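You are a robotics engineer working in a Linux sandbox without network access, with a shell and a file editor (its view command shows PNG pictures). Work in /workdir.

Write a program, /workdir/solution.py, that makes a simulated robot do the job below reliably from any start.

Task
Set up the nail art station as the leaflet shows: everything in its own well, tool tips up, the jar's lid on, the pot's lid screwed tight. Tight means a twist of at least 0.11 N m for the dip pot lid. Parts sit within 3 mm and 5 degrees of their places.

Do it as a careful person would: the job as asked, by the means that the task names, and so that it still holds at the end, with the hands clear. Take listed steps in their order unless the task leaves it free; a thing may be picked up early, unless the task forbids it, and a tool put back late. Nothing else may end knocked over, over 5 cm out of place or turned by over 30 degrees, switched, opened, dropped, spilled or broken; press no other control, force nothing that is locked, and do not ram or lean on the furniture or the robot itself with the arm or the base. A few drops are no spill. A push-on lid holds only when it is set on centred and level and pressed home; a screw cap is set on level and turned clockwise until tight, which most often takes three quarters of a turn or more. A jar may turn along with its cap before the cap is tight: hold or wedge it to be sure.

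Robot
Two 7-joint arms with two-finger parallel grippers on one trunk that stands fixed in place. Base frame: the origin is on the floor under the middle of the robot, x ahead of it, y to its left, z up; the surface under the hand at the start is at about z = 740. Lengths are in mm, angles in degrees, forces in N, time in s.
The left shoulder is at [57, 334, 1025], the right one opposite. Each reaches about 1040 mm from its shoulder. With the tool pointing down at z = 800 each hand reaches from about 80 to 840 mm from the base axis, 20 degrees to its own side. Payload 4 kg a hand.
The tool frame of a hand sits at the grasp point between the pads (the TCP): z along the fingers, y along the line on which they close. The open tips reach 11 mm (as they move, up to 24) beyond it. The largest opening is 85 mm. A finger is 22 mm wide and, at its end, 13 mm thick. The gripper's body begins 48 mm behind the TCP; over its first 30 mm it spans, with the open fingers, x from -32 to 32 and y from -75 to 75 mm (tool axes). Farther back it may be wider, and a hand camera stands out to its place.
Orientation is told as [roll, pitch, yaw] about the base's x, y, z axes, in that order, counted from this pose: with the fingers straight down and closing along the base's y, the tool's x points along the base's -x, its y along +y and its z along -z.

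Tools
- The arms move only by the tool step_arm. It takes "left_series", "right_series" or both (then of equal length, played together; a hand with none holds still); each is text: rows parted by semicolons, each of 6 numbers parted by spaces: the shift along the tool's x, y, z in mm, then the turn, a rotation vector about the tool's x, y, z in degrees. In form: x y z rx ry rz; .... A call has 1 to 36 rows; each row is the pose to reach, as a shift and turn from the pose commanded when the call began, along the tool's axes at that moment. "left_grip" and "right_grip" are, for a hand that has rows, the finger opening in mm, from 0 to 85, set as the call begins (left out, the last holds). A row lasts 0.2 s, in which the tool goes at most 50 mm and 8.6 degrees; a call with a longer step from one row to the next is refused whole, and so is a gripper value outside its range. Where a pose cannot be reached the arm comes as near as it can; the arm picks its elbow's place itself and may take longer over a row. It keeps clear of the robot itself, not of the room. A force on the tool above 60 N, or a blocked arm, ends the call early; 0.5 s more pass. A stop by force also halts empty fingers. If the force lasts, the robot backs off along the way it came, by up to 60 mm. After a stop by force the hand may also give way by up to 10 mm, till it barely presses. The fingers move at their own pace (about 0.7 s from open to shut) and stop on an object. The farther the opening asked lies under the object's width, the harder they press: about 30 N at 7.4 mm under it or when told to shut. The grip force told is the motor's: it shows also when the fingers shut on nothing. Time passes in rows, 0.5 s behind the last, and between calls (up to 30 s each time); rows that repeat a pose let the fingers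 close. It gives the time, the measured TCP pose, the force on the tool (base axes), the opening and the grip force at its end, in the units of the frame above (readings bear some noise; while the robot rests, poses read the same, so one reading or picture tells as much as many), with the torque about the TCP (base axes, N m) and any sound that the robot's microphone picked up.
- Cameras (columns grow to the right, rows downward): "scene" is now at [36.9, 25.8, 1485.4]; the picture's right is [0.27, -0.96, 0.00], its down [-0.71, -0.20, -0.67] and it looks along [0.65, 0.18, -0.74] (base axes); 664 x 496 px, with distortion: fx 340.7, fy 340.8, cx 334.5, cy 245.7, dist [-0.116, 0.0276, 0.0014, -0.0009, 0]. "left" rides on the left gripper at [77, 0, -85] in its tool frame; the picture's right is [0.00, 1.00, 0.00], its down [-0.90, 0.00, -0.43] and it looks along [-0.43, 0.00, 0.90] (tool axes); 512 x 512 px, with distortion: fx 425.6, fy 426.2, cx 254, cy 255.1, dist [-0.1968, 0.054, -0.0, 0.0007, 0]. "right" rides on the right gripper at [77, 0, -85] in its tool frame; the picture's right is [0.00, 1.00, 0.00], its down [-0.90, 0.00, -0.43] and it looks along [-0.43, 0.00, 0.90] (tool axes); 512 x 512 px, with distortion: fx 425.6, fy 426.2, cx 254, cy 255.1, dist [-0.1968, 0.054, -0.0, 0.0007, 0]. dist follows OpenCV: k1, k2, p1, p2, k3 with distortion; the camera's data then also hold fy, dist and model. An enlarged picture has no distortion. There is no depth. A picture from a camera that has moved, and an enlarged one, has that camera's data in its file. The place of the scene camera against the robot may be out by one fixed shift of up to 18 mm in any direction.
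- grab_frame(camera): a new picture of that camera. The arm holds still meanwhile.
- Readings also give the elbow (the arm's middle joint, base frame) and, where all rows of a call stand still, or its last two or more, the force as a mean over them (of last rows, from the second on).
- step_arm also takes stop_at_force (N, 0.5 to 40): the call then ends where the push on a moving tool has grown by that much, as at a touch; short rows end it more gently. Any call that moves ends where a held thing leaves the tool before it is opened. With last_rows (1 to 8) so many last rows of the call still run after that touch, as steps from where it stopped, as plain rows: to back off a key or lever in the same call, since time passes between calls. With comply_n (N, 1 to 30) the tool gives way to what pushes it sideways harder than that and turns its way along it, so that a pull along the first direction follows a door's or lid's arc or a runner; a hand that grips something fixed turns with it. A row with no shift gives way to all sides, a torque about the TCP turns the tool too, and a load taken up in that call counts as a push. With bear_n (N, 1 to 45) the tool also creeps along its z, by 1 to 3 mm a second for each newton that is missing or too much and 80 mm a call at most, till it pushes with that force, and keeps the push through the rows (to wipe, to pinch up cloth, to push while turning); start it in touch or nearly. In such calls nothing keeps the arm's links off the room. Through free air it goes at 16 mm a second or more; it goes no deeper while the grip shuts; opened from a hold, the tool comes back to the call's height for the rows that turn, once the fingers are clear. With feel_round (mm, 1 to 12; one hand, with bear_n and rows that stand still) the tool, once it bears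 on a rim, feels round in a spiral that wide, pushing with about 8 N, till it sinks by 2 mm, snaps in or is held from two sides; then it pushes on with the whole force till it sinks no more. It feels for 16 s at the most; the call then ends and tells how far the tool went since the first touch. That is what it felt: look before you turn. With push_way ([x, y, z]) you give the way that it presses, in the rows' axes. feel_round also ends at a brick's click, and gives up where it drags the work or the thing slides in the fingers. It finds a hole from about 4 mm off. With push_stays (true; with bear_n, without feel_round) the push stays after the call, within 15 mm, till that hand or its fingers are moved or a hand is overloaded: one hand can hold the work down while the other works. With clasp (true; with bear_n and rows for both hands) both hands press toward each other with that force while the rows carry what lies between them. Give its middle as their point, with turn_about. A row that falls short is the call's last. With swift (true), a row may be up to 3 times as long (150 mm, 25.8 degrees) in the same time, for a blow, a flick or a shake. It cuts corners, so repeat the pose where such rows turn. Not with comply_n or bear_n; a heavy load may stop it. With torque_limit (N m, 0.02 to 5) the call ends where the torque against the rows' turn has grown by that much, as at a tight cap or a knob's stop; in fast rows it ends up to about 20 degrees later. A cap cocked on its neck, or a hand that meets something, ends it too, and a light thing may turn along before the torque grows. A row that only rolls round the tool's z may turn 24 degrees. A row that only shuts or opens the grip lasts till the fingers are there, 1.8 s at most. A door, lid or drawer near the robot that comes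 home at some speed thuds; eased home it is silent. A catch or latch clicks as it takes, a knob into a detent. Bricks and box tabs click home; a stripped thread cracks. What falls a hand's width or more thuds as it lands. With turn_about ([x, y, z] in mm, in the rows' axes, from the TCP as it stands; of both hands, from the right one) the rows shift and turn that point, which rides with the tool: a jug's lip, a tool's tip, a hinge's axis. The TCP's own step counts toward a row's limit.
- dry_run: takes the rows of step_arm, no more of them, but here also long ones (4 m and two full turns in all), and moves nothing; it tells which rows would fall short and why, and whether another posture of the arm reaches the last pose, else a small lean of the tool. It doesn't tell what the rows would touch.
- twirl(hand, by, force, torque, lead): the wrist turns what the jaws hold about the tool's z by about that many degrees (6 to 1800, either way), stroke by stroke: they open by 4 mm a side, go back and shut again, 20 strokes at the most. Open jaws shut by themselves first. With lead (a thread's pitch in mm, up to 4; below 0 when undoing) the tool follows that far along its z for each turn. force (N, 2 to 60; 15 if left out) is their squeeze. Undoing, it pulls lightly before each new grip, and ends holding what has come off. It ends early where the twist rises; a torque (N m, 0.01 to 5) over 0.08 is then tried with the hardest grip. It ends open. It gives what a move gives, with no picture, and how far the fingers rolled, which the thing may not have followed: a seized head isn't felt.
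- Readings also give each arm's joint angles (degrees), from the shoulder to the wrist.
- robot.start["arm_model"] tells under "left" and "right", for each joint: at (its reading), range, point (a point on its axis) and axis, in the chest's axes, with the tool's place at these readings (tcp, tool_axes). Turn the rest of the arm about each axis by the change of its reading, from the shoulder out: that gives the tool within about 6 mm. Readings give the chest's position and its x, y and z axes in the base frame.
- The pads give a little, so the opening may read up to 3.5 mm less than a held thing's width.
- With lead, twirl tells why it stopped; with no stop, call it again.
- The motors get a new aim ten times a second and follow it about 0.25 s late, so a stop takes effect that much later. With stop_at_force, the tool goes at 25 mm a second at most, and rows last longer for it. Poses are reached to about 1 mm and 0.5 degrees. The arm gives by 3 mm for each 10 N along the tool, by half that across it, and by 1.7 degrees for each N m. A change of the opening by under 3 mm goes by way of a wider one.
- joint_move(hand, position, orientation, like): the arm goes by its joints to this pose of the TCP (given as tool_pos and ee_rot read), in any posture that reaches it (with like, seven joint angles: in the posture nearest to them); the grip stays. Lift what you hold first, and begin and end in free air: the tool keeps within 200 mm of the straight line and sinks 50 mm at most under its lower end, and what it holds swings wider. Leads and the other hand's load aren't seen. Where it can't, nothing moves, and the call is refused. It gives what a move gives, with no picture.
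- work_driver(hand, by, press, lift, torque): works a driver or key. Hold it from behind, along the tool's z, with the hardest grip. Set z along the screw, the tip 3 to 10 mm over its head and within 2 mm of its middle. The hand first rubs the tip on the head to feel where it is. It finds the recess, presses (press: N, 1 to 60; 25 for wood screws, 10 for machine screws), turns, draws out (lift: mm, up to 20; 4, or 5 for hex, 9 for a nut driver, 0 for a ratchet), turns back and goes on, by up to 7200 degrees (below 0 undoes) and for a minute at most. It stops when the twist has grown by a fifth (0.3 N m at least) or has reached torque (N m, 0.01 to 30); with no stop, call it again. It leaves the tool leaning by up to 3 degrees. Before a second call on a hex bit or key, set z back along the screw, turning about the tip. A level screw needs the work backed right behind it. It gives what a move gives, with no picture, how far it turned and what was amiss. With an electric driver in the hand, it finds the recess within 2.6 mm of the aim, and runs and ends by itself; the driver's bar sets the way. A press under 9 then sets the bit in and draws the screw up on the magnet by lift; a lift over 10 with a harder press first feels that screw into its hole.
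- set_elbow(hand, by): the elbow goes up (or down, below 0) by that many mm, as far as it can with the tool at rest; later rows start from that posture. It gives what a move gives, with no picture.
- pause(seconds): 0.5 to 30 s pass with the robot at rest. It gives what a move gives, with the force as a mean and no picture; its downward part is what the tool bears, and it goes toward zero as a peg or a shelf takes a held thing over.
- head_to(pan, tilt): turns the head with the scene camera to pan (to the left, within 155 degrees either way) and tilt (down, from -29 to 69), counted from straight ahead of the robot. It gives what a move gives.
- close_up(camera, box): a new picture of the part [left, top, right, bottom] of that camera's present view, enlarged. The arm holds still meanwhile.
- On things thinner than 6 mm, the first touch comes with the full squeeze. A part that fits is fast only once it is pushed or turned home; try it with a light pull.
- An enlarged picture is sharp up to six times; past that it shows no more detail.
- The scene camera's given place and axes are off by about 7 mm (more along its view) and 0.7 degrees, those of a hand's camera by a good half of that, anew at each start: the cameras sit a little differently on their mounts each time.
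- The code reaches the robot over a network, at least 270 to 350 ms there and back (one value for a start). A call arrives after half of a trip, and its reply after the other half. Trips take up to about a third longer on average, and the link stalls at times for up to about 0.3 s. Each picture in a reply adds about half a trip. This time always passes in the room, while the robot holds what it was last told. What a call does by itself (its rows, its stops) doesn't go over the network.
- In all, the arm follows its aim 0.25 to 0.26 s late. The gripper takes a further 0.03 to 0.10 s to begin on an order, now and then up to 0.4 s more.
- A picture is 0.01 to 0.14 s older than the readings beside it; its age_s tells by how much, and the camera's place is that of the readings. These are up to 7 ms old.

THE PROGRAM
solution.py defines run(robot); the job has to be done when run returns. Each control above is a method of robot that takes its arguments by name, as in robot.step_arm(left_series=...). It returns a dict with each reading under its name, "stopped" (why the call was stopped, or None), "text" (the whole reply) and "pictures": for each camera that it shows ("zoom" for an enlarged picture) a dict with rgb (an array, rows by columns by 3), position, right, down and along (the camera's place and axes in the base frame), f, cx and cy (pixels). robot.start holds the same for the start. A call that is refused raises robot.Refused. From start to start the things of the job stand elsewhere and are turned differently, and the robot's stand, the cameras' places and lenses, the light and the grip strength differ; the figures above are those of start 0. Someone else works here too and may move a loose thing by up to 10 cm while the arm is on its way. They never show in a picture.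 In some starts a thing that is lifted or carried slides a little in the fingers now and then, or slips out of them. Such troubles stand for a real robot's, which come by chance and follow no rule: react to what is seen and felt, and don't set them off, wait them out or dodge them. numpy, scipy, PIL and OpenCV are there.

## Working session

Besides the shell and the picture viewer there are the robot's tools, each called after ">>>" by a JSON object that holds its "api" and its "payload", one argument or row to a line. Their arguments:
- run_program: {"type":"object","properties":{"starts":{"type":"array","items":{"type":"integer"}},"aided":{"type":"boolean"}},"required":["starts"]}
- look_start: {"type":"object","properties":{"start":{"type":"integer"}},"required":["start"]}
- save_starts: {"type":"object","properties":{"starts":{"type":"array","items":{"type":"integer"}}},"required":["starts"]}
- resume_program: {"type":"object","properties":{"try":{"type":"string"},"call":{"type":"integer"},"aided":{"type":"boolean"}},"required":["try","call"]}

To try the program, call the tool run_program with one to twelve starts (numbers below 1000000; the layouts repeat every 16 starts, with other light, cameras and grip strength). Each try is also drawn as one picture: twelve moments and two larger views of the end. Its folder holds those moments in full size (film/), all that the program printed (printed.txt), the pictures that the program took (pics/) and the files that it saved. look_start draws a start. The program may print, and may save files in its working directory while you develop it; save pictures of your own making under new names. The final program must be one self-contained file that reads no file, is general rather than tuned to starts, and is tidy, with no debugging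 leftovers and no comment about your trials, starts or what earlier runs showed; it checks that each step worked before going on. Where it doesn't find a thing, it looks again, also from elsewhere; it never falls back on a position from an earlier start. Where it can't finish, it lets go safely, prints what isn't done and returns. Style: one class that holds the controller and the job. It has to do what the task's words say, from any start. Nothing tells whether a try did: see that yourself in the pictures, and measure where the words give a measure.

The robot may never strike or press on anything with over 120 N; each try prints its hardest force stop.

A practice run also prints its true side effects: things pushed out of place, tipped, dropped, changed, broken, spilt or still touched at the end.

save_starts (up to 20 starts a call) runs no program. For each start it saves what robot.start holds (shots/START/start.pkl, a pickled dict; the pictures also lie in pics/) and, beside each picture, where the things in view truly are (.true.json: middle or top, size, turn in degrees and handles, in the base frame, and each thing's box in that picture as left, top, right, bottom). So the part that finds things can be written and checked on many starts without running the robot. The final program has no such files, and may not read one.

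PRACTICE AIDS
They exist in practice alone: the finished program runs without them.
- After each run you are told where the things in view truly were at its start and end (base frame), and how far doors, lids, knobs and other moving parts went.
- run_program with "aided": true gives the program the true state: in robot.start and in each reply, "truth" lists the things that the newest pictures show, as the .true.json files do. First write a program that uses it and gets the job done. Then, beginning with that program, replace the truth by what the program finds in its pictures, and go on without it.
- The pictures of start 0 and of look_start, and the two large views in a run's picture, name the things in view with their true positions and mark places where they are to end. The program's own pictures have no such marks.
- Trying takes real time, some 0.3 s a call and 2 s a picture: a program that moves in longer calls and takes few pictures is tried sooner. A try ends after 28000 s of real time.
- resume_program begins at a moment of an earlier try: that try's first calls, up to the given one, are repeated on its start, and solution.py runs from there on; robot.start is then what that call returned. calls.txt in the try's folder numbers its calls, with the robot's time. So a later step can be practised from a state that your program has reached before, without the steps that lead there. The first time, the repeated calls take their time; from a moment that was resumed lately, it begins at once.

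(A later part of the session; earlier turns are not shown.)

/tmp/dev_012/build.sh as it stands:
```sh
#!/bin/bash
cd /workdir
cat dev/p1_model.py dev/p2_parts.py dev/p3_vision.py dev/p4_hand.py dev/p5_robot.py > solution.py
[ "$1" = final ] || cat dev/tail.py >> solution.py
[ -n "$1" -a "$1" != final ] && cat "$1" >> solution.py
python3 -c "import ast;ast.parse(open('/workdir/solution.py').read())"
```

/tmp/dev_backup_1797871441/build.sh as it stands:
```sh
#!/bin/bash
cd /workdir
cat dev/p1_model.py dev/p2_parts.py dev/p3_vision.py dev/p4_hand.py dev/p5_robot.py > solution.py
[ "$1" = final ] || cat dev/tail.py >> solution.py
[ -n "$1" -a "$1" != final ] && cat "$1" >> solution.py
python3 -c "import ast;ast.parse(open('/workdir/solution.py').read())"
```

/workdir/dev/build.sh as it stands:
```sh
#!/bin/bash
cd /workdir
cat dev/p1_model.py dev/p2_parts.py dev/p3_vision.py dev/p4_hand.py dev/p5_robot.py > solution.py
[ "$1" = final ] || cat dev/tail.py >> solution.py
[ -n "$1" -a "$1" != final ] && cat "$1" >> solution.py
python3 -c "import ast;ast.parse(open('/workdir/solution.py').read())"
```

>>> {"api": "run_program", "payload": {
  "starts": [589,446],
  "aided": true
}}

```text
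start 589: the program ran to its end; ended at 93 s after 38 calls; force stops 0; side effects: none; picture: runs/040_start589/film.png
truly, at the start (base frame, mm): desk organiser middle [536.0, -87.0, 757.0], turned -92.0 degrees; amber polish bottle middle [488.0, -282.0, 778.0], turned 4.0 degrees; ivory polish bottle middle [707.0, -403.0, 778.0], turned 74.0 degrees; jade polish bottle middle [636.0, -398.0, 778.0], turned -111.0 degrees; cocoa polish bottle middle [487.0, -350.0, 778.0], turned 59.0 degrees; mixing saucer middle [679.0, -206.0, 749.0], turned 118.0 degrees; dip pot middle [662.0, 290.0, 772.0], turned 85.0 degrees; wipes jar middle [714.0, 98.0, 769.0], turned 90.0 degrees; wipes jar lid middle [730.0, -14.0, 755.0], turned 54.0 degrees; marbling tool middle [588.0, 194.0, 758.0], turned -94.0 degrees; striping brush middle [589.0, 153.0, 758.0], turned -94.0 degrees; flat brush middle [589.0, 234.0, 758.0], turned -94.0 degrees; dip pot lid middle [704.0, -102.0, 747.0], turned 113.0 degrees; brush rest middle [576.0, 194.0, 749.0], turned -94.0 degrees; teal mailer right inner wall middle [543.0, 405.0, 741.0], turned to -0.0 degrees (shut 90.0, open 0.0); teal mailer right wall top middle [543.0, 435.0, 741.0], turned to -0.0 degrees (shut 90.0, open 0.0)
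truly, at the end (base frame, mm): desk organiser middle [536.0, -87.0, 757.0], turned -92.0 degrees; amber polish bottle middle [488.0, -282.0, 778.0], turned 4.0 degrees; ivory polish bottle middle [707.0, -403.0, 778.0], turned 74.0 degrees; jade polish bottle middle [636.0, -398.0, 778.0], turned -111.0 degrees; cocoa polish bottle middle [487.0, -350.0, 778.0], turned 59.0 degrees; mixing saucer middle [679.0, -206.0, 749.0], turned 118.0 degrees; dip pot middle [662.0, 290.0, 772.0], turned 85.0 degrees; wipes jar middle [714.0, 98.0, 769.0], turned 90.0 degrees; wipes jar lid middle [730.0, -14.0, 755.0], turned 54.0 degrees; marbling tool middle [588.0, 194.0, 758.0], turned -94.0 degrees; striping brush middle [589.0, 153.0, 758.0], turned -94.0 degrees; flat brush middle [589.0, 234.0, 758.0], turned -94.0 degrees; dip pot lid middle [704.0, -102.0, 747.0], turned 113.0 degrees; wrist rest middle [483.0, -620.0, 757.0], turned -92.0 degrees; teal mailer front wall middle [464.0, 580.0, 741.0], turned to 0.0 degrees (shut 90.0, open 0.0); teal mailer right front ear middle [465.0, 474.0, 741.0], turned to -0.0 degrees (shut 90.0, open 0.0)
truly, parts that move: teal mailer right inner wall turns from 90 (shut) to 0 (open) degrees: -0 at the start, -0 to -0 on the way, -0 at the end; teal mailer right wall top turns from 90 (shut) to 0 (open) degrees: -0 at the start, -0 to -0 on the way, -0 at the end; teal mailer front wall turns from 90 (shut) to 0 (open) degrees: 0 at the start, 0 to 0 on the way, 0 at the end; teal mailer right front ear turns from 90 (shut) to 0 (open) degrees: -0 at the start, -0 to -0 on the way, -0 at the end
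The station is set up.

start 446: the program ran to its end; ended at 86 s after 36 calls; force stops 0; side effects: none; picture: runs/040_start446/film.png
truly, at the start (base frame, mm): desk organiser middle [598.0, 140.0, 757.0], turned -90.0 degrees; amber polish bottle middle [465.0, 42.0, 778.0], turned 136.0 degrees; ivory polish bottle middle [592.0, -138.0, 778.0], turned 167.0 degrees; jade polish bottle middle [600.0, -72.0, 778.0], turned -99.0 degrees; cocoa polish bottle middle [717.0, 119.0, 778.0], turned -94.0 degrees; mixing saucer middle [670.0, -68.0, 749.0], turned 28.0 degrees; dip pot middle [780.0, 201.0, 772.0], turned 153.0 degrees; wipes jar middle [673.0, 522.0, 769.0], turned 157.0 degrees; wipes jar lid middle [783.0, 329.0, 755.0], turned 115.0 degrees; marbling tool middle [546.0, 414.0, 758.0], turned -88.0 degrees; striping brush middle [551.0, 374.0, 758.0], turned -88.0 degrees; flat brush middle [544.0, 454.0, 758.0], turned -88.0 degrees; dip pot lid middle [672.0, -179.0, 747.0], turned 120.0 degrees; brush rest middle [534.0, 414.0, 749.0], turned -88.0 degrees; teal mailer right inner wall middle [593.0, 604.0, 741.0], turned to -0.0 degrees (shut 90.0, open 0.0); teal mailer right wall top middle [593.0, 635.0, 741.0], turned to -0.0 degrees (shut 90.0, open 0.0)
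truly, at the end (base frame, mm): desk organiser middle [598.0, 140.0, 757.0], turned -90.0 degrees; amber polish bottle middle [465.0, 42.0, 778.0], turned 136.0 degrees; ivory polish bottle middle [592.0, -138.0, 778.0], turned 167.0 degrees; jade polish bottle middle [600.0, -72.0, 778.0], turned -99.0 degrees; cocoa polish bottle middle [717.0, 119.0, 778.0], turned -94.0 degrees; mixing saucer middle [670.0, -68.0, 749.0], turned 28.0 degrees; dip pot middle [780.0, 201.0, 772.0], turned 153.0 degrees; wipes jar middle [673.0, 522.0, 769.0], turned 157.0 degrees; wipes jar lid middle [783.0, 329.0, 755.0], turned 115.0 degrees; marbling tool middle [546.0, 414.0, 758.0], turned -88.0 degrees; striping brush middle [551.0, 374.0, 758.0], turned -88.0 degrees; flat brush middle [544.0, 454.0, 758.0], turned -88.0 degrees; dip pot lid middle [672.0, -179.0, 747.0], turned 120.0 degrees; dust collector case middle [583.0, -670.0, 780.0], turned -90.0 degrees; teal mailer right front ear middle [515.0, 674.0, 741.0], turned to -0.0 degrees (shut 90.0, open 0.0); wrist rest middle [533.0, -420.0, 757.0], turned -92.0 degrees
truly, parts that move: teal mailer right inner wall turns from 90 (shut) to 0 (open) degrees: -0 at the start, -0 to -0 on the way, -0 at the end; teal mailer right wall top turns from 90 (shut) to 0 (open) degrees: -0 at the start, -0 to -0 on the way, -0 at the end; teal mailer right front ear turns from 90 (shut) to 0 (open) degrees: -0 at the start, -0 to -0 on the way, -0 at the end
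The station is set up.
```

```bash
cd /workdir; for d in runs/040_start*; do echo == $d; grep -E "hand found|did not|SETBACK|scene" $d/trace.txt; grep -c PLACE $d/trace.txt; grep PLACE $d/trace.txt | sed 's/.*PLACE //; s/ true.*//' | tr '\n' ';'; echo; done; cd dev; ./build.sh final; python3 lint.py; cp ../solution.py final_041.py; cat res.py; sed -n 1,80p ../solution.py
```

```text
== runs/040_start446
8 t20 r24 hand found [599.0, 143.0, 733.9]@-90.0 err[1.0, 3.0, -6.1] true@-90.0/0
11 t25 r31 hand found [599.2, 142.8, 733.7]@-89.9 err[1.2, 2.8, -6.3] true@-90.0/0
36 t85 r155 scene [3.6, -6.4, -7.8, -0.3, 0.1, -0.5]
12
jar err[1.8, -1.0, -0.0];pot err[1.0, -0.3, -0.0];pot lid err[0.1, -0.9, -0.0];amber err[0.9, 1.1, -0.0];jade err[-0.3, -0.3, -0.0];cocoa err[0.0, -0.6, -0.0];flat brush err[3.0, 2.1, -0.0];striping brush err[2.7, 2.2, -0.0];marbling tool err[3.7, 1.8, -0.0];saucer err[-0.1, -0.5, -0.0];ivory err[-0.1, 0.5, -0.0];jar lid err[-0.5, -1.2, -0.0];
== runs/040_start589
8 t20 r26 hand found [537.3, -143.6, 739.5]@-91.7 err[1.3, -56.6, -0.5] true@-92.0/0
11 t26 r34 hand found [536.8, -92.0, 737.0]@-91.6 err[0.8, -5.0, -3.0] true@-92.0/0
38 t90 r165 scene [-11.7, 17.2, 0.9, 0.6, 0.2, -0.4]
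12
jar err[-1.7, 1.1, -0.1];pot err[-1.6, 1.4, -0.1];pot lid err[0.6, 1.3, -0.1];amber err[1.8, 0.4, -0.1];jade err[2.3, 0.2, -0.1];cocoa err[2.8, -0.1, -0.1];flat brush err[0.9, 0.8, -0.1];striping brush err[0.0, 1.6, -0.1];marbling tool err[1.3, 0.6, -0.1];saucer err[1.0, 1.1, -0.1];ivory err[0.8, 1.7, -0.1];jar lid err[-0.9, 1.8, -0.1];
unused def __init__
no doc: ['evidence', '__init__', 'clear_height']
long: [] 1928
# res.py RUN : setbacks and odd things in a run
import sys,glob,re,collections
for d in sorted(glob.glob('/workdir/runs/%s_start*'%sys.argv[1]),key=lambda d:int(d.split('start')[1])):
    L=[l.rstrip() for l in open(d+'/trace.txt') if not l.startswith('   .')]
    print(d.split('/')[-1],L[-1].split()[:3])
    k=0
    for l in L:
        m=re.match(r'(\d+) \S+ \S+ (.*)',l)
        if not m: continue
        n,b=m.groups(); odd=False
        if b.startswith(('SETBACK','round','SOUND','DROP')): odd=True
        if b.startswith('load'):
            v=[abs(float(x)) for x in re.findall(r'-?\d+\.\d+',b.split('true')[0])]
            odd=max(v)>3.5
        if b.startswith('sight'): odd=float(re.findall(r' (\d+\.\d+) ',b)[0])>8
        if b.startswith('organiser'): odd=max(abs(float(x)) for x in re.findall(r'-?\d+\.\d+',b))>3
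        if b.startswith('in place'): odd='False' in b or float(re.findall(r'(?:True|False) (\d\.\d+)',b)[0])<0.5
        if odd:
            k+=1
            if k<int(sys.argv[2]) if len(sys.argv)>2 else k<9: print('  ',n,b[:150])
"""Sets up the nail art station as its leaflet shows.

The head's camera finds the organiser and the parts by fitting their outlines, and the hands' cameras
are calibrated on the organiser.  Each part is looked at again before it is gripped and over its place,
is lowered by feel, and is checked once it is let go.  Tools pass from hand to hand to get their tips up.
After a setback the hands are freed and the part is looked for anew.

Lengths are in mm and angles in degrees.  A pose is a 4 x 4 matrix; a part's own frame has its
origin in the middle of its underside and z along its axis.
"""
from contextlib import suppress
from functools import lru_cache
from itertools import islice, product
from types import SimpleNamespace

import cv2
import numpy as np
from scipy.ndimage import maximum_filter1d
from scipy.spatial import ConvexHull, cKDTree
from scipy.spatial.transform import Rotation

# ---------------------------------------------------------------------------------- geometry

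UP = np.array([0.0, 0.0, 1.0])
inv = np.linalg.inv
norm = np.linalg.norm


def shift(x=0.0, y=0.0, z=0.0):
    pose = np.eye(4)
    pose[:3, 3] = x, y, z
    return pose


def turn(x=0.0, y=0.0, z=0.0):
    """The turn by a rotation vector."""
    pose = np.eye(4)
    pose[:3, :3] = Rotation.from_rotvec([x, y, z], degrees=True).as_matrix()
    return pose


def step(vector):
    """The pose for a shift and a rotation vector."""
    return shift(*vector[:3]) @ turn(*vector[3:])


def vector_of(pose):
    return np.r_[pose[:3, 3], Rotation.from_matrix(pose[:3, :3]).as_rotvec(degrees=True)]


def apply(pose, points):
    return np.asarray(points, float) @ pose[:3, :3].T + pose[:3, 3]


def wrap(angle, period=360.0):
    return (angle + period / 2) % period - period / 2


def bearing(way):
    return np.degrees(np.arctan2(way[1], way[0]))


def angle_between(a, b):
    return np.degrees(np.arctan2(norm(np.cross(a, b)), np.dot(a, b)))


def tilt_of(pose):
    return angle_between(pose[:3, 2], UP)


def levelled(pose):
    """The nearest pose that is upright, upside down or on its side."""
    axis = pose[:3, 2]
    wanted = axis * ([0, 0, 1] if abs(axis[2]) > 0.7 else [1, 1, 0])
    return pose @ turn(*np.degrees(np.cross(axis, wanted / norm(wanted)) @ pose[:3, :3]))


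def ramp(value, zero, one):
    return np.clip((value - zero) / (one - zero), 0.0, 1.0)
```

>>> {"api": "run_program", "payload": {
  "starts": [120,110,103,105,106,107,108,109,111,112,113,114]
}}

```text
start 120: the program ran to its end; ended at 962 s after 401 calls; force stops 0; side effects: none; picture: runs/041_start120/film.png
truly, at the start (base frame, mm): desk organiser middle [517.0, 100.0, 757.0], turned 0.0 degrees; amber polish bottle middle [383.0, -104.0, 778.0], turned 163.0 degrees; ivory polish bottle middle [567.0, -58.0, 778.0], turned 36.0 degrees; jade polish bottle middle [652.0, -161.0, 778.0], turned -123.0 degrees; cocoa polish bottle middle [505.0, -233.0, 778.0], turned 92.0 degrees; mixing saucer middle [486.0, -158.0, 749.0], turned 24.0 degrees; dip pot middle [682.0, 277.0, 772.0], turned 38.0 degrees; wipes jar middle [852.0, 305.0, 769.0], turned 9.0 degrees; wipes jar lid middle [582.0, 403.0, 755.0], turned 10.0 degrees; marbling tool middle [429.0, 305.0, 758.0], turned -85.0 degrees; striping brush middle [435.0, 266.0, 758.0], turned -85.0 degrees; flat brush middle [423.0, 345.0, 758.0], turned -85.0 degrees; dip pot lid middle [612.0, -258.0, 747.0], turned 119.0 degrees; brush rest middle [417.0, 304.0, 749.0], turned -85.0 degrees; pleated filter middle [548.0, -465.0, 750.0], turned -94.0 degrees; teal mailer right inner wall middle [493.0, 505.0, 741.0], turned to -0.0 degrees (shut 90.0, open 0.0)
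truly, at the end (base frame, mm): desk organiser middle [517.0, 100.0, 757.0], turned 0.0 degrees; amber polish bottle middle [399.0, 59.0, 794.0], turned 178.0 degrees; ivory polish bottle middle [454.0, 58.0, 794.0], turned 0.0 degrees; jade polish bottle middle [505.0, 59.0, 794.0], turned -179.0 degrees; cocoa polish bottle middle [557.0, 57.0, 794.0], turned 122.0 degrees; mixing saucer middle [624.0, 61.0, 776.0], turned 0.0 degrees; dip pot middle [406.0, 141.0, 784.0], turned 0.0 degrees; wipes jar middle [484.0, 139.0, 783.0], turned 144.0 degrees; wipes jar lid middle [484.0, 139.0, 820.0], turned -19.0 degrees; marbling tool middle [556.0, 146.0, 813.0], turned -15.0 degrees; striping brush middle [596.0, 146.0, 816.0], turned -15.0 degrees; flat brush middle [636.0, 146.0, 811.0], turned 0.0 degrees; dip pot lid middle [406.0, 141.0, 814.0], turned -1.0 degrees; wrist rest middle [433.0, -520.0, 757.0], turned -92.0 degrees; teal mailer right outer wall middle [493.0, 566.0, 741.0], turned to -0.0 degrees (shut 90.0, open 0.0); teal mailer right wall top middle [493.0, 535.0, 741.0], turned to -0.0 degrees (shut 90.0, open 0.0)
truly, parts that move: teal mailer right inner wall turns from 90 (shut) to 0 (open) degrees: -0 at the start, -0 to -0 on the way, -0 at the end; teal mailer right outer wall turns from 90 (shut) to 0 (open) degrees: -0 at the start, -0 to -0 on the way, -0 at the end; teal mailer right wall top turns from 90 (shut) to 0 (open) degrees: -0 at the start, -0 to -0 on the way, -0 at the end; teal mailer right front ear turns from 90 (shut) to 0 (open) degrees: -0 at the start, -0 to -0 on the way, -0 at the end; teal mailer right back ear turns from 90 (shut) to 0 (open) degrees: 0 at the start, 0 to 0 on the way, 0 at the end
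The station is set up.

start 110: the program ran to its end; ended at 977 s after 407 calls; force stops 0; side effects: none; picture: runs/041_start110/film.png
truly, at the start (base frame, mm): desk organiser middle [598.0, 140.0, 757.0], turned -90.0 degrees; amber polish bottle middle [465.0, 42.0, 778.0], turned 136.0 degrees; ivory polish bottle middle [592.0, -138.0, 778.0], turned 167.0 degrees; jade polish bottle middle [600.0, -72.0, 778.0], turned -99.0 degrees; cocoa polish bottle middle [717.0, 119.0, 778.0], turned -94.0 degrees; mixing saucer middle [670.0, -68.0, 749.0], turned 28.0 degrees; dip pot middle [780.0, 201.0, 772.0], turned 153.0 degrees; wipes jar middle [673.0, 522.0, 769.0], turned 157.0 degrees; wipes jar lid middle [783.0, 329.0, 755.0], turned 115.0 degrees; marbling tool middle [546.0, 414.0, 758.0], turned -88.0 degrees; striping brush middle [551.0, 374.0, 758.0], turned -88.0 degrees; flat brush middle [544.0, 454.0, 758.0], turned -88.0 degrees; dip pot lid middle [672.0, -179.0, 747.0], turned 120.0 degrees; brush rest middle [534.0, 414.0, 749.0], turned -88.0 degrees; teal mailer right inner wall middle [593.0, 604.0, 741.0], turned to -0.0 degrees (shut 90.0, open 0.0); teal mailer right wall top middle [593.0, 635.0, 741.0], turned to -0.0 degrees (shut 90.0, open 0.0)
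truly, at the end (base frame, mm): desk organiser middle [598.0, 140.0, 757.0], turned -90.0 degrees; amber polish bottle middle [556.0, 257.0, 794.0], turned 92.0 degrees; ivory polish bottle middle [557.0, 204.0, 794.0], turned -90.0 degrees; jade polish bottle middle [557.0, 151.0, 794.0], turned -180.0 degrees; cocoa polish bottle middle [556.0, 99.0, 794.0], turned -124.0 degrees; mixing saucer middle [559.0, 33.0, 776.0], turned -90.0 degrees; dip pot middle [638.0, 250.0, 784.0], turned 90.0 degrees; wipes jar middle [639.0, 172.0, 783.0], turned 143.0 degrees; wipes jar lid middle [638.0, 173.0, 820.0], turned 118.0 degrees; marbling tool middle [643.0, 100.0, 813.0], turned -60.0 degrees; striping brush middle [643.0, 60.0, 816.0], turned -76.0 degrees; flat brush middle [643.0, 20.0, 811.0], turned -90.0 degrees; dip pot lid middle [638.0, 250.0, 814.0], turned -14.0 degrees; dust collector case middle [583.0, -670.0, 780.0], turned -90.0 degrees; wrist rest middle [533.0, -420.0, 757.0], turned -92.0 degrees; teal mailer right front ear middle [515.0, 674.0, 741.0], turned to -0.0 degrees (shut 90.0, open 0.0)
truly, parts that move: teal mailer right inner wall turns from 90 (shut) to 0 (open) degrees: -0 at the start, -0 to -0 on the way, -0 at the end; teal mailer right wall top turns from 90 (shut) to 0 (open) degrees: -0 at the start, -0 to -0 on the way, -0 at the end; teal mailer right front ear turns from 90 (shut) to 0 (open) degrees: -0 at the start, -0 to -0 on the way, -0 at the end; teal mailer right back ear turns from 90 (shut) to 0 (open) degrees: 0 at the start, 0 to 0 on the way, 0 at the end
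The station is set up.

start 103: the program ran to its end; ended at 839 s after 355 calls; force stops 0; side effects: none; picture: runs/041_start103/film.png
truly, at the start (base frame, mm): desk organiser middle [439.0, 12.0, 757.0], turned -92.0 degrees; amber polish bottle middle [450.0, -282.0, 778.0], turned 170.0 degrees; ivory polish bottle middle [453.0, -194.0, 778.0], turned 138.0 degrees; jade polish bottle middle [335.0, -182.0, 778.0], turned 85.0 degrees; cocoa polish bottle middle [650.0, -160.0, 778.0], turned 26.0 degrees; mixing saucer middle [597.0, -16.0, 749.0], turned -110.0 degrees; dip pot middle [628.0, 311.0, 772.0], turned 13.0 degrees; wipes jar middle [585.0, 439.0, 769.0], turned 137.0 degrees; wipes jar lid middle [330.0, 241.0, 755.0], turned -110.0 degrees; marbling tool middle [494.0, 270.0, 758.0], turned -64.0 degrees; striping brush middle [514.0, 236.0, 758.0], turned -64.0 degrees; flat brush middle [475.0, 306.0, 758.0], turned -64.0 degrees; dip pot lid middle [350.0, -256.0, 747.0], turned -97.0 degrees; brush rest middle [483.0, 265.0, 749.0], turned -64.0 degrees; station leaflet middle [827.0, -8.0, 873.0], turned -93.0 degrees
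truly, at the end (base frame, mm): desk organiser middle [439.0, 12.0, 757.0], turned -92.0 degrees; amber polish bottle middle [403.0, 131.0, 794.0], turned -164.0 degrees; ivory polish bottle middle [400.0, 79.0, 794.0], turned 177.0 degrees; jade polish bottle middle [398.0, 26.0, 794.0], turned 178.0 degrees; cocoa polish bottle middle [395.0, -26.0, 794.0], turned 38.0 degrees; mixing saucer middle [395.0, -94.0, 776.0], turned -92.0 degrees; dip pot middle [483.0, 120.0, 784.0], turned -92.0 degrees; wipes jar middle [481.0, 43.0, 783.0], turned 105.0 degrees; wipes jar lid middle [482.0, 43.0, 820.0], turned -113.0 degrees; marbling tool middle [482.0, -30.0, 813.0], turned -123.0 degrees; striping brush middle [481.0, -70.0, 816.0], turned -107.0 degrees; flat brush middle [479.0, -110.0, 811.0], turned -93.0 degrees; dip pot lid middle [483.0, 120.0, 814.0], turned 97.0 degrees; wrist rest middle [383.0, -520.0, 757.0], turned -92.0 degrees; pleated filter middle [498.0, -580.0, 750.0], turned -85.0 degrees; teal mailer right outer wall middle [443.0, 566.0, 741.0], turned to -0.0 degrees (shut 90.0, open 0.0)
truly, parts that move: teal mailer right outer wall turns from 90 (shut) to 0 (open) degrees: -0 at the start, -0 to -0 on the way, -0 at the end; teal mailer right wall top turns from 90 (shut) to 0 (open) degrees: -0 at the start, -0 to -0 on the way, -0 at the end; teal mailer right inner wall turns from 90 (shut) to 0 (open) degrees: -0 at the start, -0 to -0 on the way, -0 at the end; teal mailer right lid wing turns from 90 (shut) to 0 (open) degrees: 0 at the start, 0 to 0 on the way, 0 at the end; teal mailer right back ear turns from 90 (shut) to 0 (open) degrees: 0 at the start, 0 to 0 on the way, 0 at the end
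The station is set up.

start 105: the program ran to its end; ended at 865 s after 364 calls; force stops 0; side effects: none; picture: runs/041_start105/film.png
truly, at the start (base frame, mm): desk organiser middle [427.0, 93.0, 757.0], turned -98.0 degrees; amber polish bottle middle [498.0, -157.0, 778.0], turned -90.0 degrees; ivory polish bottle middle [551.0, -111.0, 778.0], turned 106.0 degrees; jade polish bottle middle [469.0, -256.0, 778.0], turned 32.0 degrees; cocoa polish bottle middle [347.0, -115.0, 778.0], turned -94.0 degrees; mixing saucer middle [698.0, -156.0, 749.0], turned -52.0 degrees; dip pot middle [677.0, 276.0, 772.0], turned 91.0 degrees; wipes jar middle [570.0, 481.0, 769.0], turned 113.0 degrees; wipes jar lid middle [589.0, 194.0, 755.0], turned -52.0 degrees; marbling tool middle [489.0, 345.0, 758.0], turned -100.0 degrees; striping brush middle [485.0, 305.0, 758.0], turned -100.0 degrees; flat brush middle [494.0, 385.0, 758.0], turned -100.0 degrees; dip pot lid middle [582.0, 17.0, 747.0], turned -133.0 degrees; brush rest middle [477.0, 347.0, 749.0], turned -100.0 degrees; teal mailer right inner wall middle [443.0, 555.0, 741.0], turned to -0.0 degrees (shut 90.0, open 0.0); teal mailer right wall top middle [443.0, 585.0, 741.0], turned to -0.0 degrees (shut 90.0, open 0.0)
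truly, at the end (base frame, mm): desk organiser middle [427.0, 93.0, 757.0], turned -98.0 degrees; amber polish bottle middle [401.0, 216.0, 794.0], turned -83.0 degrees; ivory polish bottle middle [394.0, 163.0, 794.0], turned 172.0 degrees; jade polish bottle middle [387.0, 111.0, 794.0], turned 83.0 degrees; cocoa polish bottle middle [381.0, 60.0, 794.0], turned -56.0 degrees; mixing saucer middle [374.0, -8.0, 776.0], turned -97.0 degrees; dip pot middle [481.0, 196.0, 784.0], turned 83.0 degrees; wipes jar middle [472.0, 120.0, 783.0], turned 96.0 degrees; wipes jar lid middle [471.0, 120.0, 820.0], turned -43.0 degrees; marbling tool middle [466.0, 48.0, 813.0], turned -129.0 degrees; striping brush middle [461.0, 7.0, 816.0], turned -115.0 degrees; flat brush middle [456.0, -31.0, 811.0], turned -98.0 degrees; dip pot lid middle [481.0, 196.0, 814.0], turned 55.0 degrees; pleated filter middle [498.0, -530.0, 750.0], turned -85.0 degrees; teal mailer right inner wall middle [443.0, 555.0, 741.0], turned to -0.0 degrees (shut 90.0, open 0.0); teal mailer right wall top middle [443.0, 585.0, 741.0], turned to -0.0 degrees (shut 90.0, open 0.0)
truly, parts that move: teal mailer right inner wall turns from 90 (shut) to 0 (open) degrees: -0 at the start, -0 to -0 on the way, -0 at the end; teal mailer right wall top turns from 90 (shut) to 0 (open) degrees: -0 at the start, -0 to -0 on the way, -0 at the end; teal mailer right outer wall turns from 90 (shut) to 0 (open) degrees: -0 at the start, -0 to -0 on the way, -0 at the end; teal mailer right back ear turns from 90 (shut) to 0 (open) degrees: 0 at the start, 0 to 0 on the way, 0 at the end; teal mailer right lid wing turns from 90 (shut) to 0 (open) degrees: 0 at the start, 0 to 0 on the way, 0 at the end
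The station is set up.

start 106: the program ran to its end; ended at 800 s after 327 calls; force stops 0; side effects: none; picture: runs/041_start106/film.png
truly, at the start (base frame, mm): desk organiser middle [501.0, 65.0, 757.0], turned -89.0 degrees; amber polish bottle middle [732.0, -230.0, 778.0], turned 64.0 degrees; ivory polish bottle middle [413.0, -289.0, 778.0], turned 72.0 degrees; jade polish bottle middle [363.0, 57.0, 778.0], turned -122.0 degrees; cocoa polish bottle middle [658.0, -25.0, 778.0], turned -76.0 degrees; mixing saucer middle [443.0, -180.0, 749.0], turned -85.0 degrees; dip pot middle [679.0, -106.0, 772.0], turned 99.0 degrees; wipes jar middle [669.0, 431.0, 769.0], turned -115.0 degrees; wipes jar lid middle [543.0, -188.0, 755.0], turned -164.0 degrees; marbling tool middle [537.0, 301.0, 758.0], turned -95.0 degrees; striping brush middle [536.0, 261.0, 758.0], turned -95.0 degrees; flat brush middle [539.0, 341.0, 758.0], turned -95.0 degrees; dip pot lid middle [531.0, -278.0, 747.0], turned 173.0 degrees; brush rest middle [525.0, 302.0, 749.0], turned -95.0 degrees; teal mailer right inner wall middle [493.0, 504.0, 741.0], turned to -0.0 degrees (shut 90.0, open 0.0); pleated filter middle [548.0, -465.0, 750.0], turned -94.0 degrees
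truly, at the end (base frame, mm): desk organiser middle [501.0, 65.0, 757.0], turned -89.0 degrees; amber polish bottle middle [456.0, 182.0, 794.0], turned 95.0 degrees; ivory polish bottle middle [458.0, 128.0, 794.0], turned -176.0 degrees; jade polish bottle middle [459.0, 77.0, 794.0], turned -89.0 degrees; cocoa polish bottle middle [461.0, 24.0, 794.0], turned -44.0 degrees; mixing saucer middle [464.0, -44.0, 776.0], turned -89.0 degrees; dip pot middle [539.0, 176.0, 784.0], turned 91.0 degrees; wipes jar middle [540.0, 98.0, 783.0], turned -151.0 degrees; wipes jar lid middle [540.0, 97.0, 820.0], turned -148.0 degrees; marbling tool middle [547.0, 26.0, 813.0], turned -119.0 degrees; striping brush middle [548.0, -14.0, 816.0], turned -104.0 degrees; flat brush middle [549.0, -54.0, 811.0], turned -89.0 degrees; dip pot lid middle [539.0, 176.0, 814.0], turned 9.0 degrees; wrist rest middle [433.0, -520.0, 757.0], turned -92.0 degrees; teal mailer right outer wall middle [493.0, 565.0, 741.0], turned to -0.0 degrees (shut 90.0, open 0.0); teal mailer right wall top middle [493.0, 535.0, 741.0], turned to -0.0 degrees (shut 90.0, open 0.0)
truly, parts that move: teal mailer right inner wall turns from 90 (shut) to 0 (open) degrees: -0 at the start, -0 to -0 on the way, -0 at the end; teal mailer right outer wall turns from 90 (shut) to 0 (open) degrees: -0 at the start, -0 to -0 on the way, -0 at the end; teal mailer right wall top turns from 90 (shut) to 0 (open) degrees: -0 at the start, -0 to -0 on the way, -0 at the end; teal mailer right front ear turns from 90 (shut) to 0 (open) degrees: -0 at the start, -0 to -0 on the way, -0 at the end; teal mailer right lid wing turns from 90 (shut) to 0 (open) degrees: 0 at the start, 0 to 0 on the way, 0 at the end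; teal mailer right back ear turns from 90 (shut) to 0 (open) degrees: 0 at the start, 0 to 0 on the way, 0 at the end
The station is set up.

start 107: the program ran to its end; ended at 890 s after 405 calls; force stops 0; side effects: none; picture: runs/041_start107/film.png
truly, at the start (base frame, mm): desk organiser middle [488.0, -45.0, 757.0], turned -91.0 degrees; amber polish bottle middle [369.0, -193.0, 778.0], turned -173.0 degrees; ivory polish bottle middle [533.0, -431.0, 778.0], turned 168.0 degrees; jade polish bottle middle [421.0, -370.0, 778.0], turned 178.0 degrees; cocoa polish bottle middle [364.0, 15.0, 778.0], turned -90.0 degrees; mixing saucer middle [552.0, -309.0, 749.0], turned -48.0 degrees; dip pot middle [662.0, 151.0, 772.0], turned 51.0 degrees; wipes jar middle [616.0, 235.0, 769.0], turned 159.0 degrees; wipes jar lid middle [632.0, -204.0, 755.0], turned 127.0 degrees; marbling tool middle [473.0, 252.0, 758.0], turned -110.0 degrees; striping brush middle [462.0, 213.0, 758.0], turned -110.0 degrees; flat brush middle [485.0, 290.0, 758.0], turned -110.0 degrees; dip pot lid middle [464.0, -277.0, 747.0], turned 1.0 degrees; brush rest middle [462.0, 256.0, 749.0], turned -110.0 degrees; teal mailer right inner wall middle [493.0, 404.0, 741.0], turned to -0.0 degrees (shut 90.0, open 0.0); teal mailer right wall top middle [493.0, 435.0, 741.0], turned to -0.0 degrees (shut 90.0, open 0.0)
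truly, at the end (base frame, mm): desk organiser middle [488.0, -45.0, 757.0], turned -91.0 degrees; amber polish bottle middle [449.0, 74.0, 794.0], turned -144.0 degrees; ivory polish bottle middle [448.0, 21.0, 794.0], turned -92.0 degrees; jade polish bottle middle [446.0, -32.0, 794.0], turned -92.0 degrees; cocoa polish bottle middle [445.0, -84.0, 794.0], turned -92.0 degrees; mixing saucer middle [446.0, -153.0, 776.0], turned -92.0 degrees; dip pot middle [529.0, 65.0, 784.0], turned -91.0 degrees; wipes jar middle [529.0, -13.0, 783.0], turned 128.0 degrees; wipes jar lid middle [528.0, -14.0, 820.0], turned 157.0 degrees; marbling tool middle [532.0, -86.0, 813.0], turned -121.0 degrees; striping brush middle [531.0, -126.0, 816.0], turned -106.0 degrees; flat brush middle [530.0, -166.0, 811.0], turned -91.0 degrees; dip pot lid middle [529.0, 65.0, 814.0], turned 150.0 degrees; wrist rest middle [433.0, -620.0, 757.0], turned -92.0 degrees; teal mailer middle [493.0, 580.0, 741.0], turned -90.0 degrees; teal mailer front wall middle [414.0, 580.0, 741.0], turned to 0.0 degrees (shut 90.0, open 0.0)
truly, parts that move: teal mailer right inner wall turns from 90 (shut) to 0 (open) degrees: -0 at the start, -0 to -0 on the way, -0 at the end; teal mailer right wall top turns from 90 (shut) to 0 (open) degrees: -0 at the start, -0 to -0 on the way, -0 at the end; teal mailer front wall turns from 90 (shut) to 0 (open) degrees: 0 at the start, 0 to 0 on the way, 0 at the end; teal mailer right front ear turns from 90 (shut) to 0 (open) degrees: -0 at the start, -0 to -0 on the way, -0 at the end
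Could not put away (saucer) - it was moved
The station is set up.

start 108: the program ran to its end; ended at 930 s after 385 calls; force stops 0; side effects: none; picture: runs/041_start108/film.png
truly, at the start (base frame, mm): desk organiser middle [522.0, 96.0, 757.0], turned -84.0 degrees; amber polish bottle middle [457.0, -156.0, 778.0], turned 74.0 degrees; ivory polish bottle middle [420.0, -243.0, 778.0], turned 159.0 degrees; jade polish bottle middle [620.0, -171.0, 778.0], turned 1.0 degrees; cocoa polish bottle middle [659.0, 42.0, 778.0], turned -119.0 degrees; mixing saucer middle [540.0, -133.0, 749.0], turned 96.0 degrees; dip pot middle [713.0, 210.0, 772.0], turned -145.0 degrees; wipes jar middle [709.0, 491.0, 769.0], turned -22.0 degrees; wipes jar lid middle [698.0, -111.0, 755.0], turned -134.0 degrees; marbling tool middle [528.0, 364.0, 758.0], turned -76.0 degrees; striping brush middle [541.0, 325.0, 758.0], turned -76.0 degrees; flat brush middle [517.0, 402.0, 758.0], turned -76.0 degrees; dip pot lid middle [825.0, -147.0, 747.0], turned 107.0 degrees; brush rest middle [517.0, 361.0, 749.0], turned -76.0 degrees; pleated filter middle [548.0, -415.0, 750.0], turned -94.0 degrees; wrist rest middle [433.0, -470.0, 757.0], turned -92.0 degrees
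truly, at the end (base frame, mm): desk organiser middle [522.0, 96.0, 757.0], turned -84.0 degrees; amber polish bottle middle [468.0, 208.0, 794.0], turned 50.0 degrees; ivory polish bottle middle [474.0, 156.0, 794.0], turned -174.0 degrees; jade polish bottle middle [479.0, 104.0, 794.0], turned 96.0 degrees; cocoa polish bottle middle [485.0, 52.0, 794.0], turned -143.0 degrees; mixing saucer middle [493.0, -15.0, 776.0], turned -84.0 degrees; dip pot middle [550.0, 209.0, 784.0], turned 96.0 degrees; wipes jar middle [559.0, 132.0, 783.0], turned -46.0 degrees; wipes jar lid middle [560.0, 132.0, 820.0], turned -114.0 degrees; marbling tool middle [571.0, 61.0, 813.0], turned -85.0 degrees; striping brush middle [575.0, 21.0, 816.0], turned -99.0 degrees; flat brush middle [580.0, -19.0, 811.0], turned -84.0 degrees; dip pot lid middle [550.0, 209.0, 814.0], turned -19.0 degrees; wrist rest middle [433.0, -470.0, 757.0], turned -92.0 degrees; teal mailer right inner wall middle [493.0, 555.0, 741.0], turned to -0.0 degrees (shut 90.0, open 0.0); teal mailer right wall top middle [493.0, 585.0, 741.0], turned to -0.0 degrees (shut 90.0, open 0.0)
truly, parts that move: teal mailer right inner wall turns from 90 (shut) to 0 (open) degrees: -0 at the start, -0 to -0 on the way, -0 at the end; teal mailer right wall top turns from 90 (shut) to 0 (open) degrees: -0 at the start, -0 to -0 on the way, -0 at the end; teal mailer right outer wall turns from 90 (shut) to 0 (open) degrees: -0 at the start, -0 to -0 on the way, -0 at the end; teal mailer right lid wing turns from 90 (shut) to 0 (open) degrees: 0 at the start, 0 to 0 on the way, 0 at the end; teal mailer right back ear turns from 90 (shut) to 0 (open) degrees: 0 at the start, 0 to 0 on the way, 0 at the end
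The station is set up.

start 109: the program ran to its end; ended at 848 s after 368 calls; force stops 0; side effects: none; picture: runs/041_start109/film.png
truly, at the start (base frame, mm): desk organiser middle [536.0, -87.0, 757.0], turned -92.0 degrees; amber polish bottle middle [488.0, -282.0, 778.0], turned 4.0 degrees; ivory polish bottle middle [706.0, -403.0, 778.0], turned 74.0 degrees; jade polish bottle middle [636.0, -398.0, 778.0], turned -111.0 degrees; cocoa polish bottle middle [487.0, -350.0, 778.0], turned 59.0 degrees; mixing saucer middle [679.0, -206.0, 749.0], turned 118.0 degrees; dip pot middle [662.0, 290.0, 772.0], turned 85.0 degrees; wipes jar middle [714.0, 98.0, 769.0], turned 90.0 degrees; wipes jar lid middle [730.0, -14.0, 755.0], turned 54.0 degrees; marbling tool middle [588.0, 193.0, 758.0], turned -94.0 degrees; striping brush middle [589.0, 153.0, 758.0], turned -94.0 degrees; flat brush middle [590.0, 233.0, 758.0], turned -94.0 degrees; dip pot lid middle [704.0, -102.0, 747.0], turned 113.0 degrees; brush rest middle [576.0, 194.0, 749.0], turned -94.0 degrees; teal mailer right inner wall middle [543.0, 404.0, 741.0], turned to -0.0 degrees (shut 90.0, open 0.0); teal mailer right wall top middle [543.0, 435.0, 741.0], turned to -0.0 degrees (shut 90.0, open 0.0)
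truly, at the end (base frame, mm): desk organiser middle [536.0, -87.0, 757.0], turned -92.0 degrees; amber polish bottle middle [497.0, 32.0, 794.0], turned 32.0 degrees; ivory polish bottle middle [496.0, -21.0, 794.0], turned 178.0 degrees; jade polish bottle middle [495.0, -73.0, 794.0], turned -2.0 degrees; cocoa polish bottle middle [493.0, -126.0, 794.0], turned 87.0 degrees; mixing saucer middle [493.0, -193.0, 776.0], turned -92.0 degrees; dip pot middle [579.0, 22.0, 784.0], turned -93.0 degrees; wipes jar middle [578.0, -56.0, 783.0], turned 58.0 degrees; wipes jar lid middle [577.0, -56.0, 820.0], turned 80.0 degrees; marbling tool middle [580.0, -129.0, 813.0], turned -122.0 degrees; striping brush middle [578.0, -168.0, 816.0], turned -107.0 degrees; flat brush middle [577.0, -209.0, 811.0], turned -92.0 degrees; dip pot lid middle [579.0, 22.0, 814.0], turned -71.0 degrees; wrist rest middle [483.0, -620.0, 757.0], turned -92.0 degrees; teal mailer front wall middle [464.0, 580.0, 741.0], turned to 0.0 degrees (shut 90.0, open 0.0); teal mailer middle [543.0, 580.0, 741.0], turned -90.0 degrees
truly, parts that move: teal mailer right inner wall turns from 90 (shut) to 0 (open) degrees: -0 at the start, -0 to -0 on the way, -0 at the end; teal mailer right wall top turns from 90 (shut) to 0 (open) degrees: -0 at the start, -0 to -0 on the way, -0 at the end; teal mailer front wall turns from 90 (shut) to 0 (open) degrees: 0 at the start, 0 to 0 on the way, 0 at the end; teal mailer right front ear turns from 90 (shut) to 0 (open) degrees: -0 at the start, -0 to -0 on the way, -0 at the end
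The station is set up.

start 111: the program ran to its end; ended at 850 s after 367 calls; force stops 0; side effects: none; picture: runs/041_start111/film.png
truly, at the start (base frame, mm): desk organiser middle [508.0, -1.0, 757.0], turned -94.0 degrees; amber polish bottle middle [690.0, -89.0, 778.0], turned -85.0 degrees; ivory polish bottle middle [529.0, -218.0, 778.0], turned 102.0 degrees; jade polish bottle middle [542.0, -361.0, 778.0], turned 149.0 degrees; cocoa polish bottle middle [371.0, 41.0, 778.0], turned -107.0 degrees; mixing saucer middle [617.0, -271.0, 749.0], turned -124.0 degrees; dip pot middle [624.0, 238.0, 772.0], turned 35.0 degrees; wipes jar middle [643.0, 325.0, 769.0], turned -36.0 degrees; wipes jar lid middle [679.0, -4.0, 755.0], turned 8.0 degrees; marbling tool middle [472.0, 248.0, 758.0], turned -98.0 degrees; striping brush middle [469.0, 208.0, 758.0], turned -98.0 degrees; flat brush middle [476.0, 288.0, 758.0], turned -98.0 degrees; dip pot lid middle [411.0, -224.0, 747.0], turned 134.0 degrees; brush rest middle [460.0, 250.0, 749.0], turned -98.0 degrees; pleated filter middle [548.0, -515.0, 750.0], turned -94.0 degrees; wrist rest middle [433.0, -570.0, 757.0], turned -92.0 degrees
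truly, at the end (base frame, mm): desk organiser middle [508.0, -1.0, 757.0], turned -94.0 degrees; amber polish bottle middle [475.0, 120.0, 794.0], turned -74.0 degrees; ivory polish bottle middle [470.0, 66.0, 794.0], turned 176.0 degrees; jade polish bottle middle [466.0, 14.0, 794.0], turned -93.0 degrees; cocoa polish bottle middle [465.0, -38.0, 794.0], turned -111.0 degrees; mixing saucer middle [461.0, -105.0, 776.0], turned -94.0 degrees; dip pot middle [555.0, 106.0, 784.0], turned -94.0 degrees; wipes jar middle [551.0, 29.0, 783.0], turned -100.0 degrees; wipes jar lid middle [550.0, 29.0, 820.0], turned 18.0 degrees; marbling tool middle [551.0, -44.0, 813.0], turned -124.0 degrees; striping brush middle [548.0, -84.0, 816.0], turned -109.0 degrees; flat brush middle [545.0, -123.0, 811.0], turned -93.0 degrees; dip pot lid middle [555.0, 106.0, 814.0], turned -3.0 degrees; wrist rest middle [433.0, -570.0, 757.0], turned -92.0 degrees; teal mailer right outer wall middle [493.0, 515.0, 741.0], turned to -0.0 degrees (shut 90.0, open 0.0); teal mailer right front ear middle [415.0, 524.0, 741.0], turned to -0.0 degrees (shut 90.0, open 0.0)
truly, parts that move: teal mailer right outer wall turns from 90 (shut) to 0 (open) degrees: -0 at the start, -0 to -0 on the way, -0 at the end; teal mailer right front ear turns from 90 (shut) to 0 (open) degrees: -0 at the start, -0 to -0 on the way, -0 at the end; teal mailer right wall top turns from 90 (shut) to 0 (open) degrees: -0 at the start, -0 to -0 on the way, -0 at the end; teal mailer right inner wall turns from 90 (shut) to 0 (open) degrees: -0 at the start, -0 to -0 on the way, -0 at the end; teal mailer right lid wing turns from 90 (shut) to 0 (open) degrees: 0 at the start, 0 to 0 on the way, 0 at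 the end
The station is set up.

start 112: the program ran to its end; ended at 918 s after 385 calls; force stops 0; side effects: none; picture: runs/041_start112/film.png
truly, at the start (base frame, mm): desk organiser middle [557.0, 99.0, 757.0], turned -100.0 degrees; amber polish bottle middle [722.0, -94.0, 778.0], turned -38.0 degrees; ivory polish bottle middle [535.0, -231.0, 778.0], turned 176.0 degrees; jade polish bottle middle [463.0, -186.0, 778.0], turned -52.0 degrees; cocoa polish bottle middle [477.0, -115.0, 778.0], turned 53.0 degrees; mixing saucer middle [598.0, -145.0, 749.0], turned 79.0 degrees; dip pot middle [745.0, 239.0, 772.0], turned 168.0 degrees; wipes jar middle [694.0, 526.0, 769.0], turned 154.0 degrees; wipes jar lid middle [743.0, 114.0, 755.0], turned -135.0 degrees; marbling tool middle [618.0, 350.0, 758.0], turned -98.0 degrees; striping brush middle [615.0, 310.0, 758.0], turned -98.0 degrees; flat brush middle [622.0, 390.0, 758.0], turned -98.0 degrees; dip pot lid middle [704.0, -207.0, 747.0], turned 166.0 degrees; brush rest middle [606.0, 352.0, 749.0], turned -98.0 degrees; teal mailer right inner wall middle [543.0, 554.0, 741.0], turned to -0.0 degrees (shut 90.0, open 0.0); pleated filter middle [598.0, -415.0, 750.0], turned -94.0 degrees
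truly, at the end (base frame, mm): desk organiser middle [557.0, 99.0, 757.0], turned -100.0 degrees; amber polish bottle middle [537.0, 223.0, 794.0], turned -3.0 degrees; ivory polish bottle middle [528.0, 170.0, 794.0], turned 169.0 degrees; jade polish bottle middle [518.0, 119.0, 794.0], turned -10.0 degrees; cocoa polish bottle middle [509.0, 68.0, 794.0], turned 58.0 degrees; mixing saucer middle [498.0, 0.0, 776.0], turned -101.0 degrees; dip pot middle [617.0, 199.0, 784.0], turned 80.0 degrees; wipes jar middle [603.0, 123.0, 783.0], turned 127.0 degrees; wipes jar lid middle [602.0, 122.0, 820.0], turned -130.0 degrees; marbling tool middle [594.0, 51.0, 813.0], turned -101.0 degrees; striping brush middle [587.0, 12.0, 816.0], turned -116.0 degrees; flat brush middle [579.0, -27.0, 811.0], turned -101.0 degrees; dip pot lid middle [617.0, 199.0, 814.0], turned 23.0 degrees; wrist rest middle [483.0, -470.0, 757.0], turned -92.0 degrees; teal mailer right front ear middle [465.0, 624.0, 741.0], turned to -0.0 degrees (shut 90.0, open 0.0); teal mailer right inner wall middle [543.0, 554.0, 741.0], turned to -0.0 degrees (shut 90.0, open 0.0)
truly, parts that move: teal mailer right inner wall turns from 90 (shut) to 0 (open) degrees: -0 at the start, -0 to -0 on the way, -0 at the end; teal mailer right wall top turns from 90 (shut) to 0 (open) degrees: -0 at the start, -0 to -0 on the way, -0 at the end; teal mailer right outer wall turns from 90 (shut) to 0 (open) degrees: -0 at the start, -0 to -0 on the way, -0 at the end; teal mailer right front ear turns from 90 (shut) to 0 (open) degrees: -0 at the start, -0 to -0 on the way, -0 at the end; teal mailer right lid wing turns from 90 (shut) to 0 (open) degrees: 0 at the start, 0 to 0 on the way, 0 at the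 end; teal mailer right back ear turns from 90 (shut) to 0 (open) degrees: 0 at the start, 0 to 0 on the way, 0 at the end
The station is set up.

start 113: the program ran to its end; ended at 795 s after 327 calls; force stops 0; side effects: none; picture: runs/041_start113/film.png
truly, at the start (base frame, mm): desk organiser middle [459.0, 51.0, 757.0], turned -85.0 degrees; amber polish bottle middle [448.0, -176.0, 778.0], turned -53.0 degrees; ivory polish bottle middle [623.0, -73.0, 778.0], turned 147.0 degrees; jade polish bottle middle [334.0, -141.0, 778.0], turned -125.0 degrees; cocoa polish bottle middle [631.0, -165.0, 778.0], turned 76.0 degrees; mixing saucer middle [582.0, -281.0, 749.0], turned 25.0 degrees; dip pot middle [626.0, 231.0, 772.0], turned 42.0 degrees; wipes jar middle [347.0, 449.0, 769.0], turned -177.0 degrees; wipes jar lid middle [559.0, 383.0, 755.0], turned 81.0 degrees; marbling tool middle [442.0, 321.0, 758.0], turned -74.0 degrees; striping brush middle [456.0, 283.0, 758.0], turned -74.0 degrees; flat brush middle [429.0, 359.0, 758.0], turned -74.0 degrees; dip pot lid middle [378.0, -253.0, 747.0], turned 118.0 degrees; brush rest middle [430.0, 318.0, 749.0], turned -74.0 degrees; teal mailer right inner wall middle [443.0, 505.0, 741.0], turned to -0.0 degrees (shut 90.0, open 0.0); teal mailer right wall top middle [443.0, 535.0, 741.0], turned to -0.0 degrees (shut 90.0, open 0.0)
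truly, at the end (base frame, mm): desk organiser middle [459.0, 51.0, 757.0], turned -85.0 degrees; amber polish bottle middle [407.0, 166.0, 794.0], turned -33.0 degrees; ivory polish bottle middle [411.0, 111.0, 794.0], turned -176.0 degrees; jade polish bottle middle [417.0, 60.0, 794.0], turned -86.0 degrees; cocoa polish bottle middle [421.0, 9.0, 794.0], turned 125.0 degrees; mixing saucer middle [429.0, -59.0, 776.0], turned -85.0 degrees; dip pot middle [488.0, 164.0, 784.0], turned -84.0 degrees; wipes jar middle [496.0, 86.0, 783.0], turned 159.0 degrees; wipes jar lid middle [496.0, 87.0, 820.0], turned 72.0 degrees; marbling tool middle [507.0, 15.0, 813.0], turned -115.0 degrees; striping brush middle [510.0, -24.0, 816.0], turned -100.0 degrees; flat brush middle [514.0, -64.0, 811.0], turned -85.0 degrees; dip pot lid middle [488.0, 164.0, 814.0], turned -78.0 degrees; pleated filter middle [498.0, -580.0, 750.0], turned -85.0 degrees; teal mailer right outer wall middle [443.0, 565.0, 741.0], turned to -0.0 degrees (shut 90.0, open 0.0); wrist rest middle [383.0, -520.0, 757.0], turned -92.0 degrees
truly, parts that move: teal mailer right inner wall turns from 90 (shut) to 0 (open) degrees: -0 at the start, -0 to -0 on the way, -0 at the end; teal mailer right wall top turns from 90 (shut) to 0 (open) degrees: -0 at the start, -0 to -0 on the way, -0 at the end; teal mailer right outer wall turns from 90 (shut) to 0 (open) degrees: -0 at the start, -0 to -0 on the way, -0 at the end; teal mailer right front ear turns from 90 (shut) to 0 (open) degrees: -0 at the start, -0 to -0 on the way, -0 at the end
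Could not put away (pot lid) - it was moved
The station is set up.

start 114: the program ran to its end; ended at 790 s after 326 calls; force stops 0; side effects: none; picture: runs/041_start114/film.png
truly, at the start (base frame, mm): desk organiser middle [504.0, 8.0, 757.0], turned -91.0 degrees; amber polish bottle middle [755.0, -181.0, 778.0], turned -176.0 degrees; ivory polish bottle middle [531.0, -251.0, 778.0], turned -155.0 degrees; jade polish bottle middle [716.0, -257.0, 778.0], turned 152.0 degrees; cocoa polish bottle middle [528.0, -191.0, 778.0], turned -170.0 degrees; mixing saucer middle [708.0, -59.0, 749.0], turned -42.0 degrees; dip pot middle [654.0, 153.0, 772.0], turned -94.0 degrees; wipes jar middle [676.0, 407.0, 769.0], turned -99.0 degrees; wipes jar lid middle [511.0, 414.0, 755.0], turned 14.0 degrees; marbling tool middle [582.0, 293.0, 758.0], turned -57.0 degrees; striping brush middle [607.0, 261.0, 758.0], turned -57.0 degrees; flat brush middle [559.0, 326.0, 758.0], turned -57.0 degrees; dip pot lid middle [452.0, -235.0, 747.0], turned 98.0 degrees; brush rest middle [572.0, 286.0, 749.0], turned -57.0 degrees; pleated filter middle [598.0, -465.0, 750.0], turned -94.0 degrees; wrist rest middle [483.0, -520.0, 757.0], turned -92.0 degrees
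truly, at the end (base frame, mm): desk organiser middle [504.0, 8.0, 757.0], turned -91.0 degrees; amber polish bottle middle [464.0, 128.0, 794.0], turned -117.0 degrees; ivory polish bottle middle [463.0, 74.0, 794.0], turned -91.0 degrees; jade polish bottle middle [463.0, 22.0, 794.0], turned -92.0 degrees; cocoa polish bottle middle [462.0, -30.0, 794.0], turned 174.0 degrees; mixing saucer middle [463.0, -98.0, 776.0], turned -91.0 degrees; dip pot middle [546.0, 118.0, 784.0], turned -91.0 degrees; wipes jar middle [545.0, 40.0, 783.0], turned -130.0 degrees; wipes jar lid middle [546.0, 39.0, 820.0], turned -17.0 degrees; marbling tool middle [549.0, -32.0, 813.0], turned -121.0 degrees; striping brush middle [548.0, -72.0, 816.0], turned -107.0 degrees; flat brush middle [548.0, -112.0, 811.0], turned -91.0 degrees; dip pot lid middle [546.0, 118.0, 814.0], turned -37.0 degrees; wrist rest middle [483.0, -520.0, 757.0], turned -92.0 degrees; teal mailer right front ear middle [465.0, 574.0, 741.0], turned to -0.0 degrees (shut 90.0, open 0.0); teal mailer right outer wall middle [543.0, 565.0, 741.0], turned to -0.0 degrees (shut 90.0, open 0.0)
truly, parts that move: teal mailer right front ear turns from 90 (shut) to 0 (open) degrees: -0 at the start, -0 to -0 on the way, -0 at the end; teal mailer right outer wall turns from 90 (shut) to 0 (open) degrees: -0 at the start, -0 to -0 on the way, -0 at the end; teal mailer right wall top turns from 90 (shut) to 0 (open) degrees: -0 at the start, -0 to -0 on the way, -0 at the end; teal mailer right inner wall turns from 90 (shut) to 0 (open) degrees: -0 at the start, -0 to -0 on the way, -0 at the end; teal mailer right lid wing turns from 90 (shut) to 0 (open) degrees: 0 at the start, 0 to 0 on the way, 0 at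 the end; teal mailer right back ear turns from 90 (shut) to 0 (open) degrees: 0 at the start, 0 to 0 on the way, 0 at the end
The station is set up.
```

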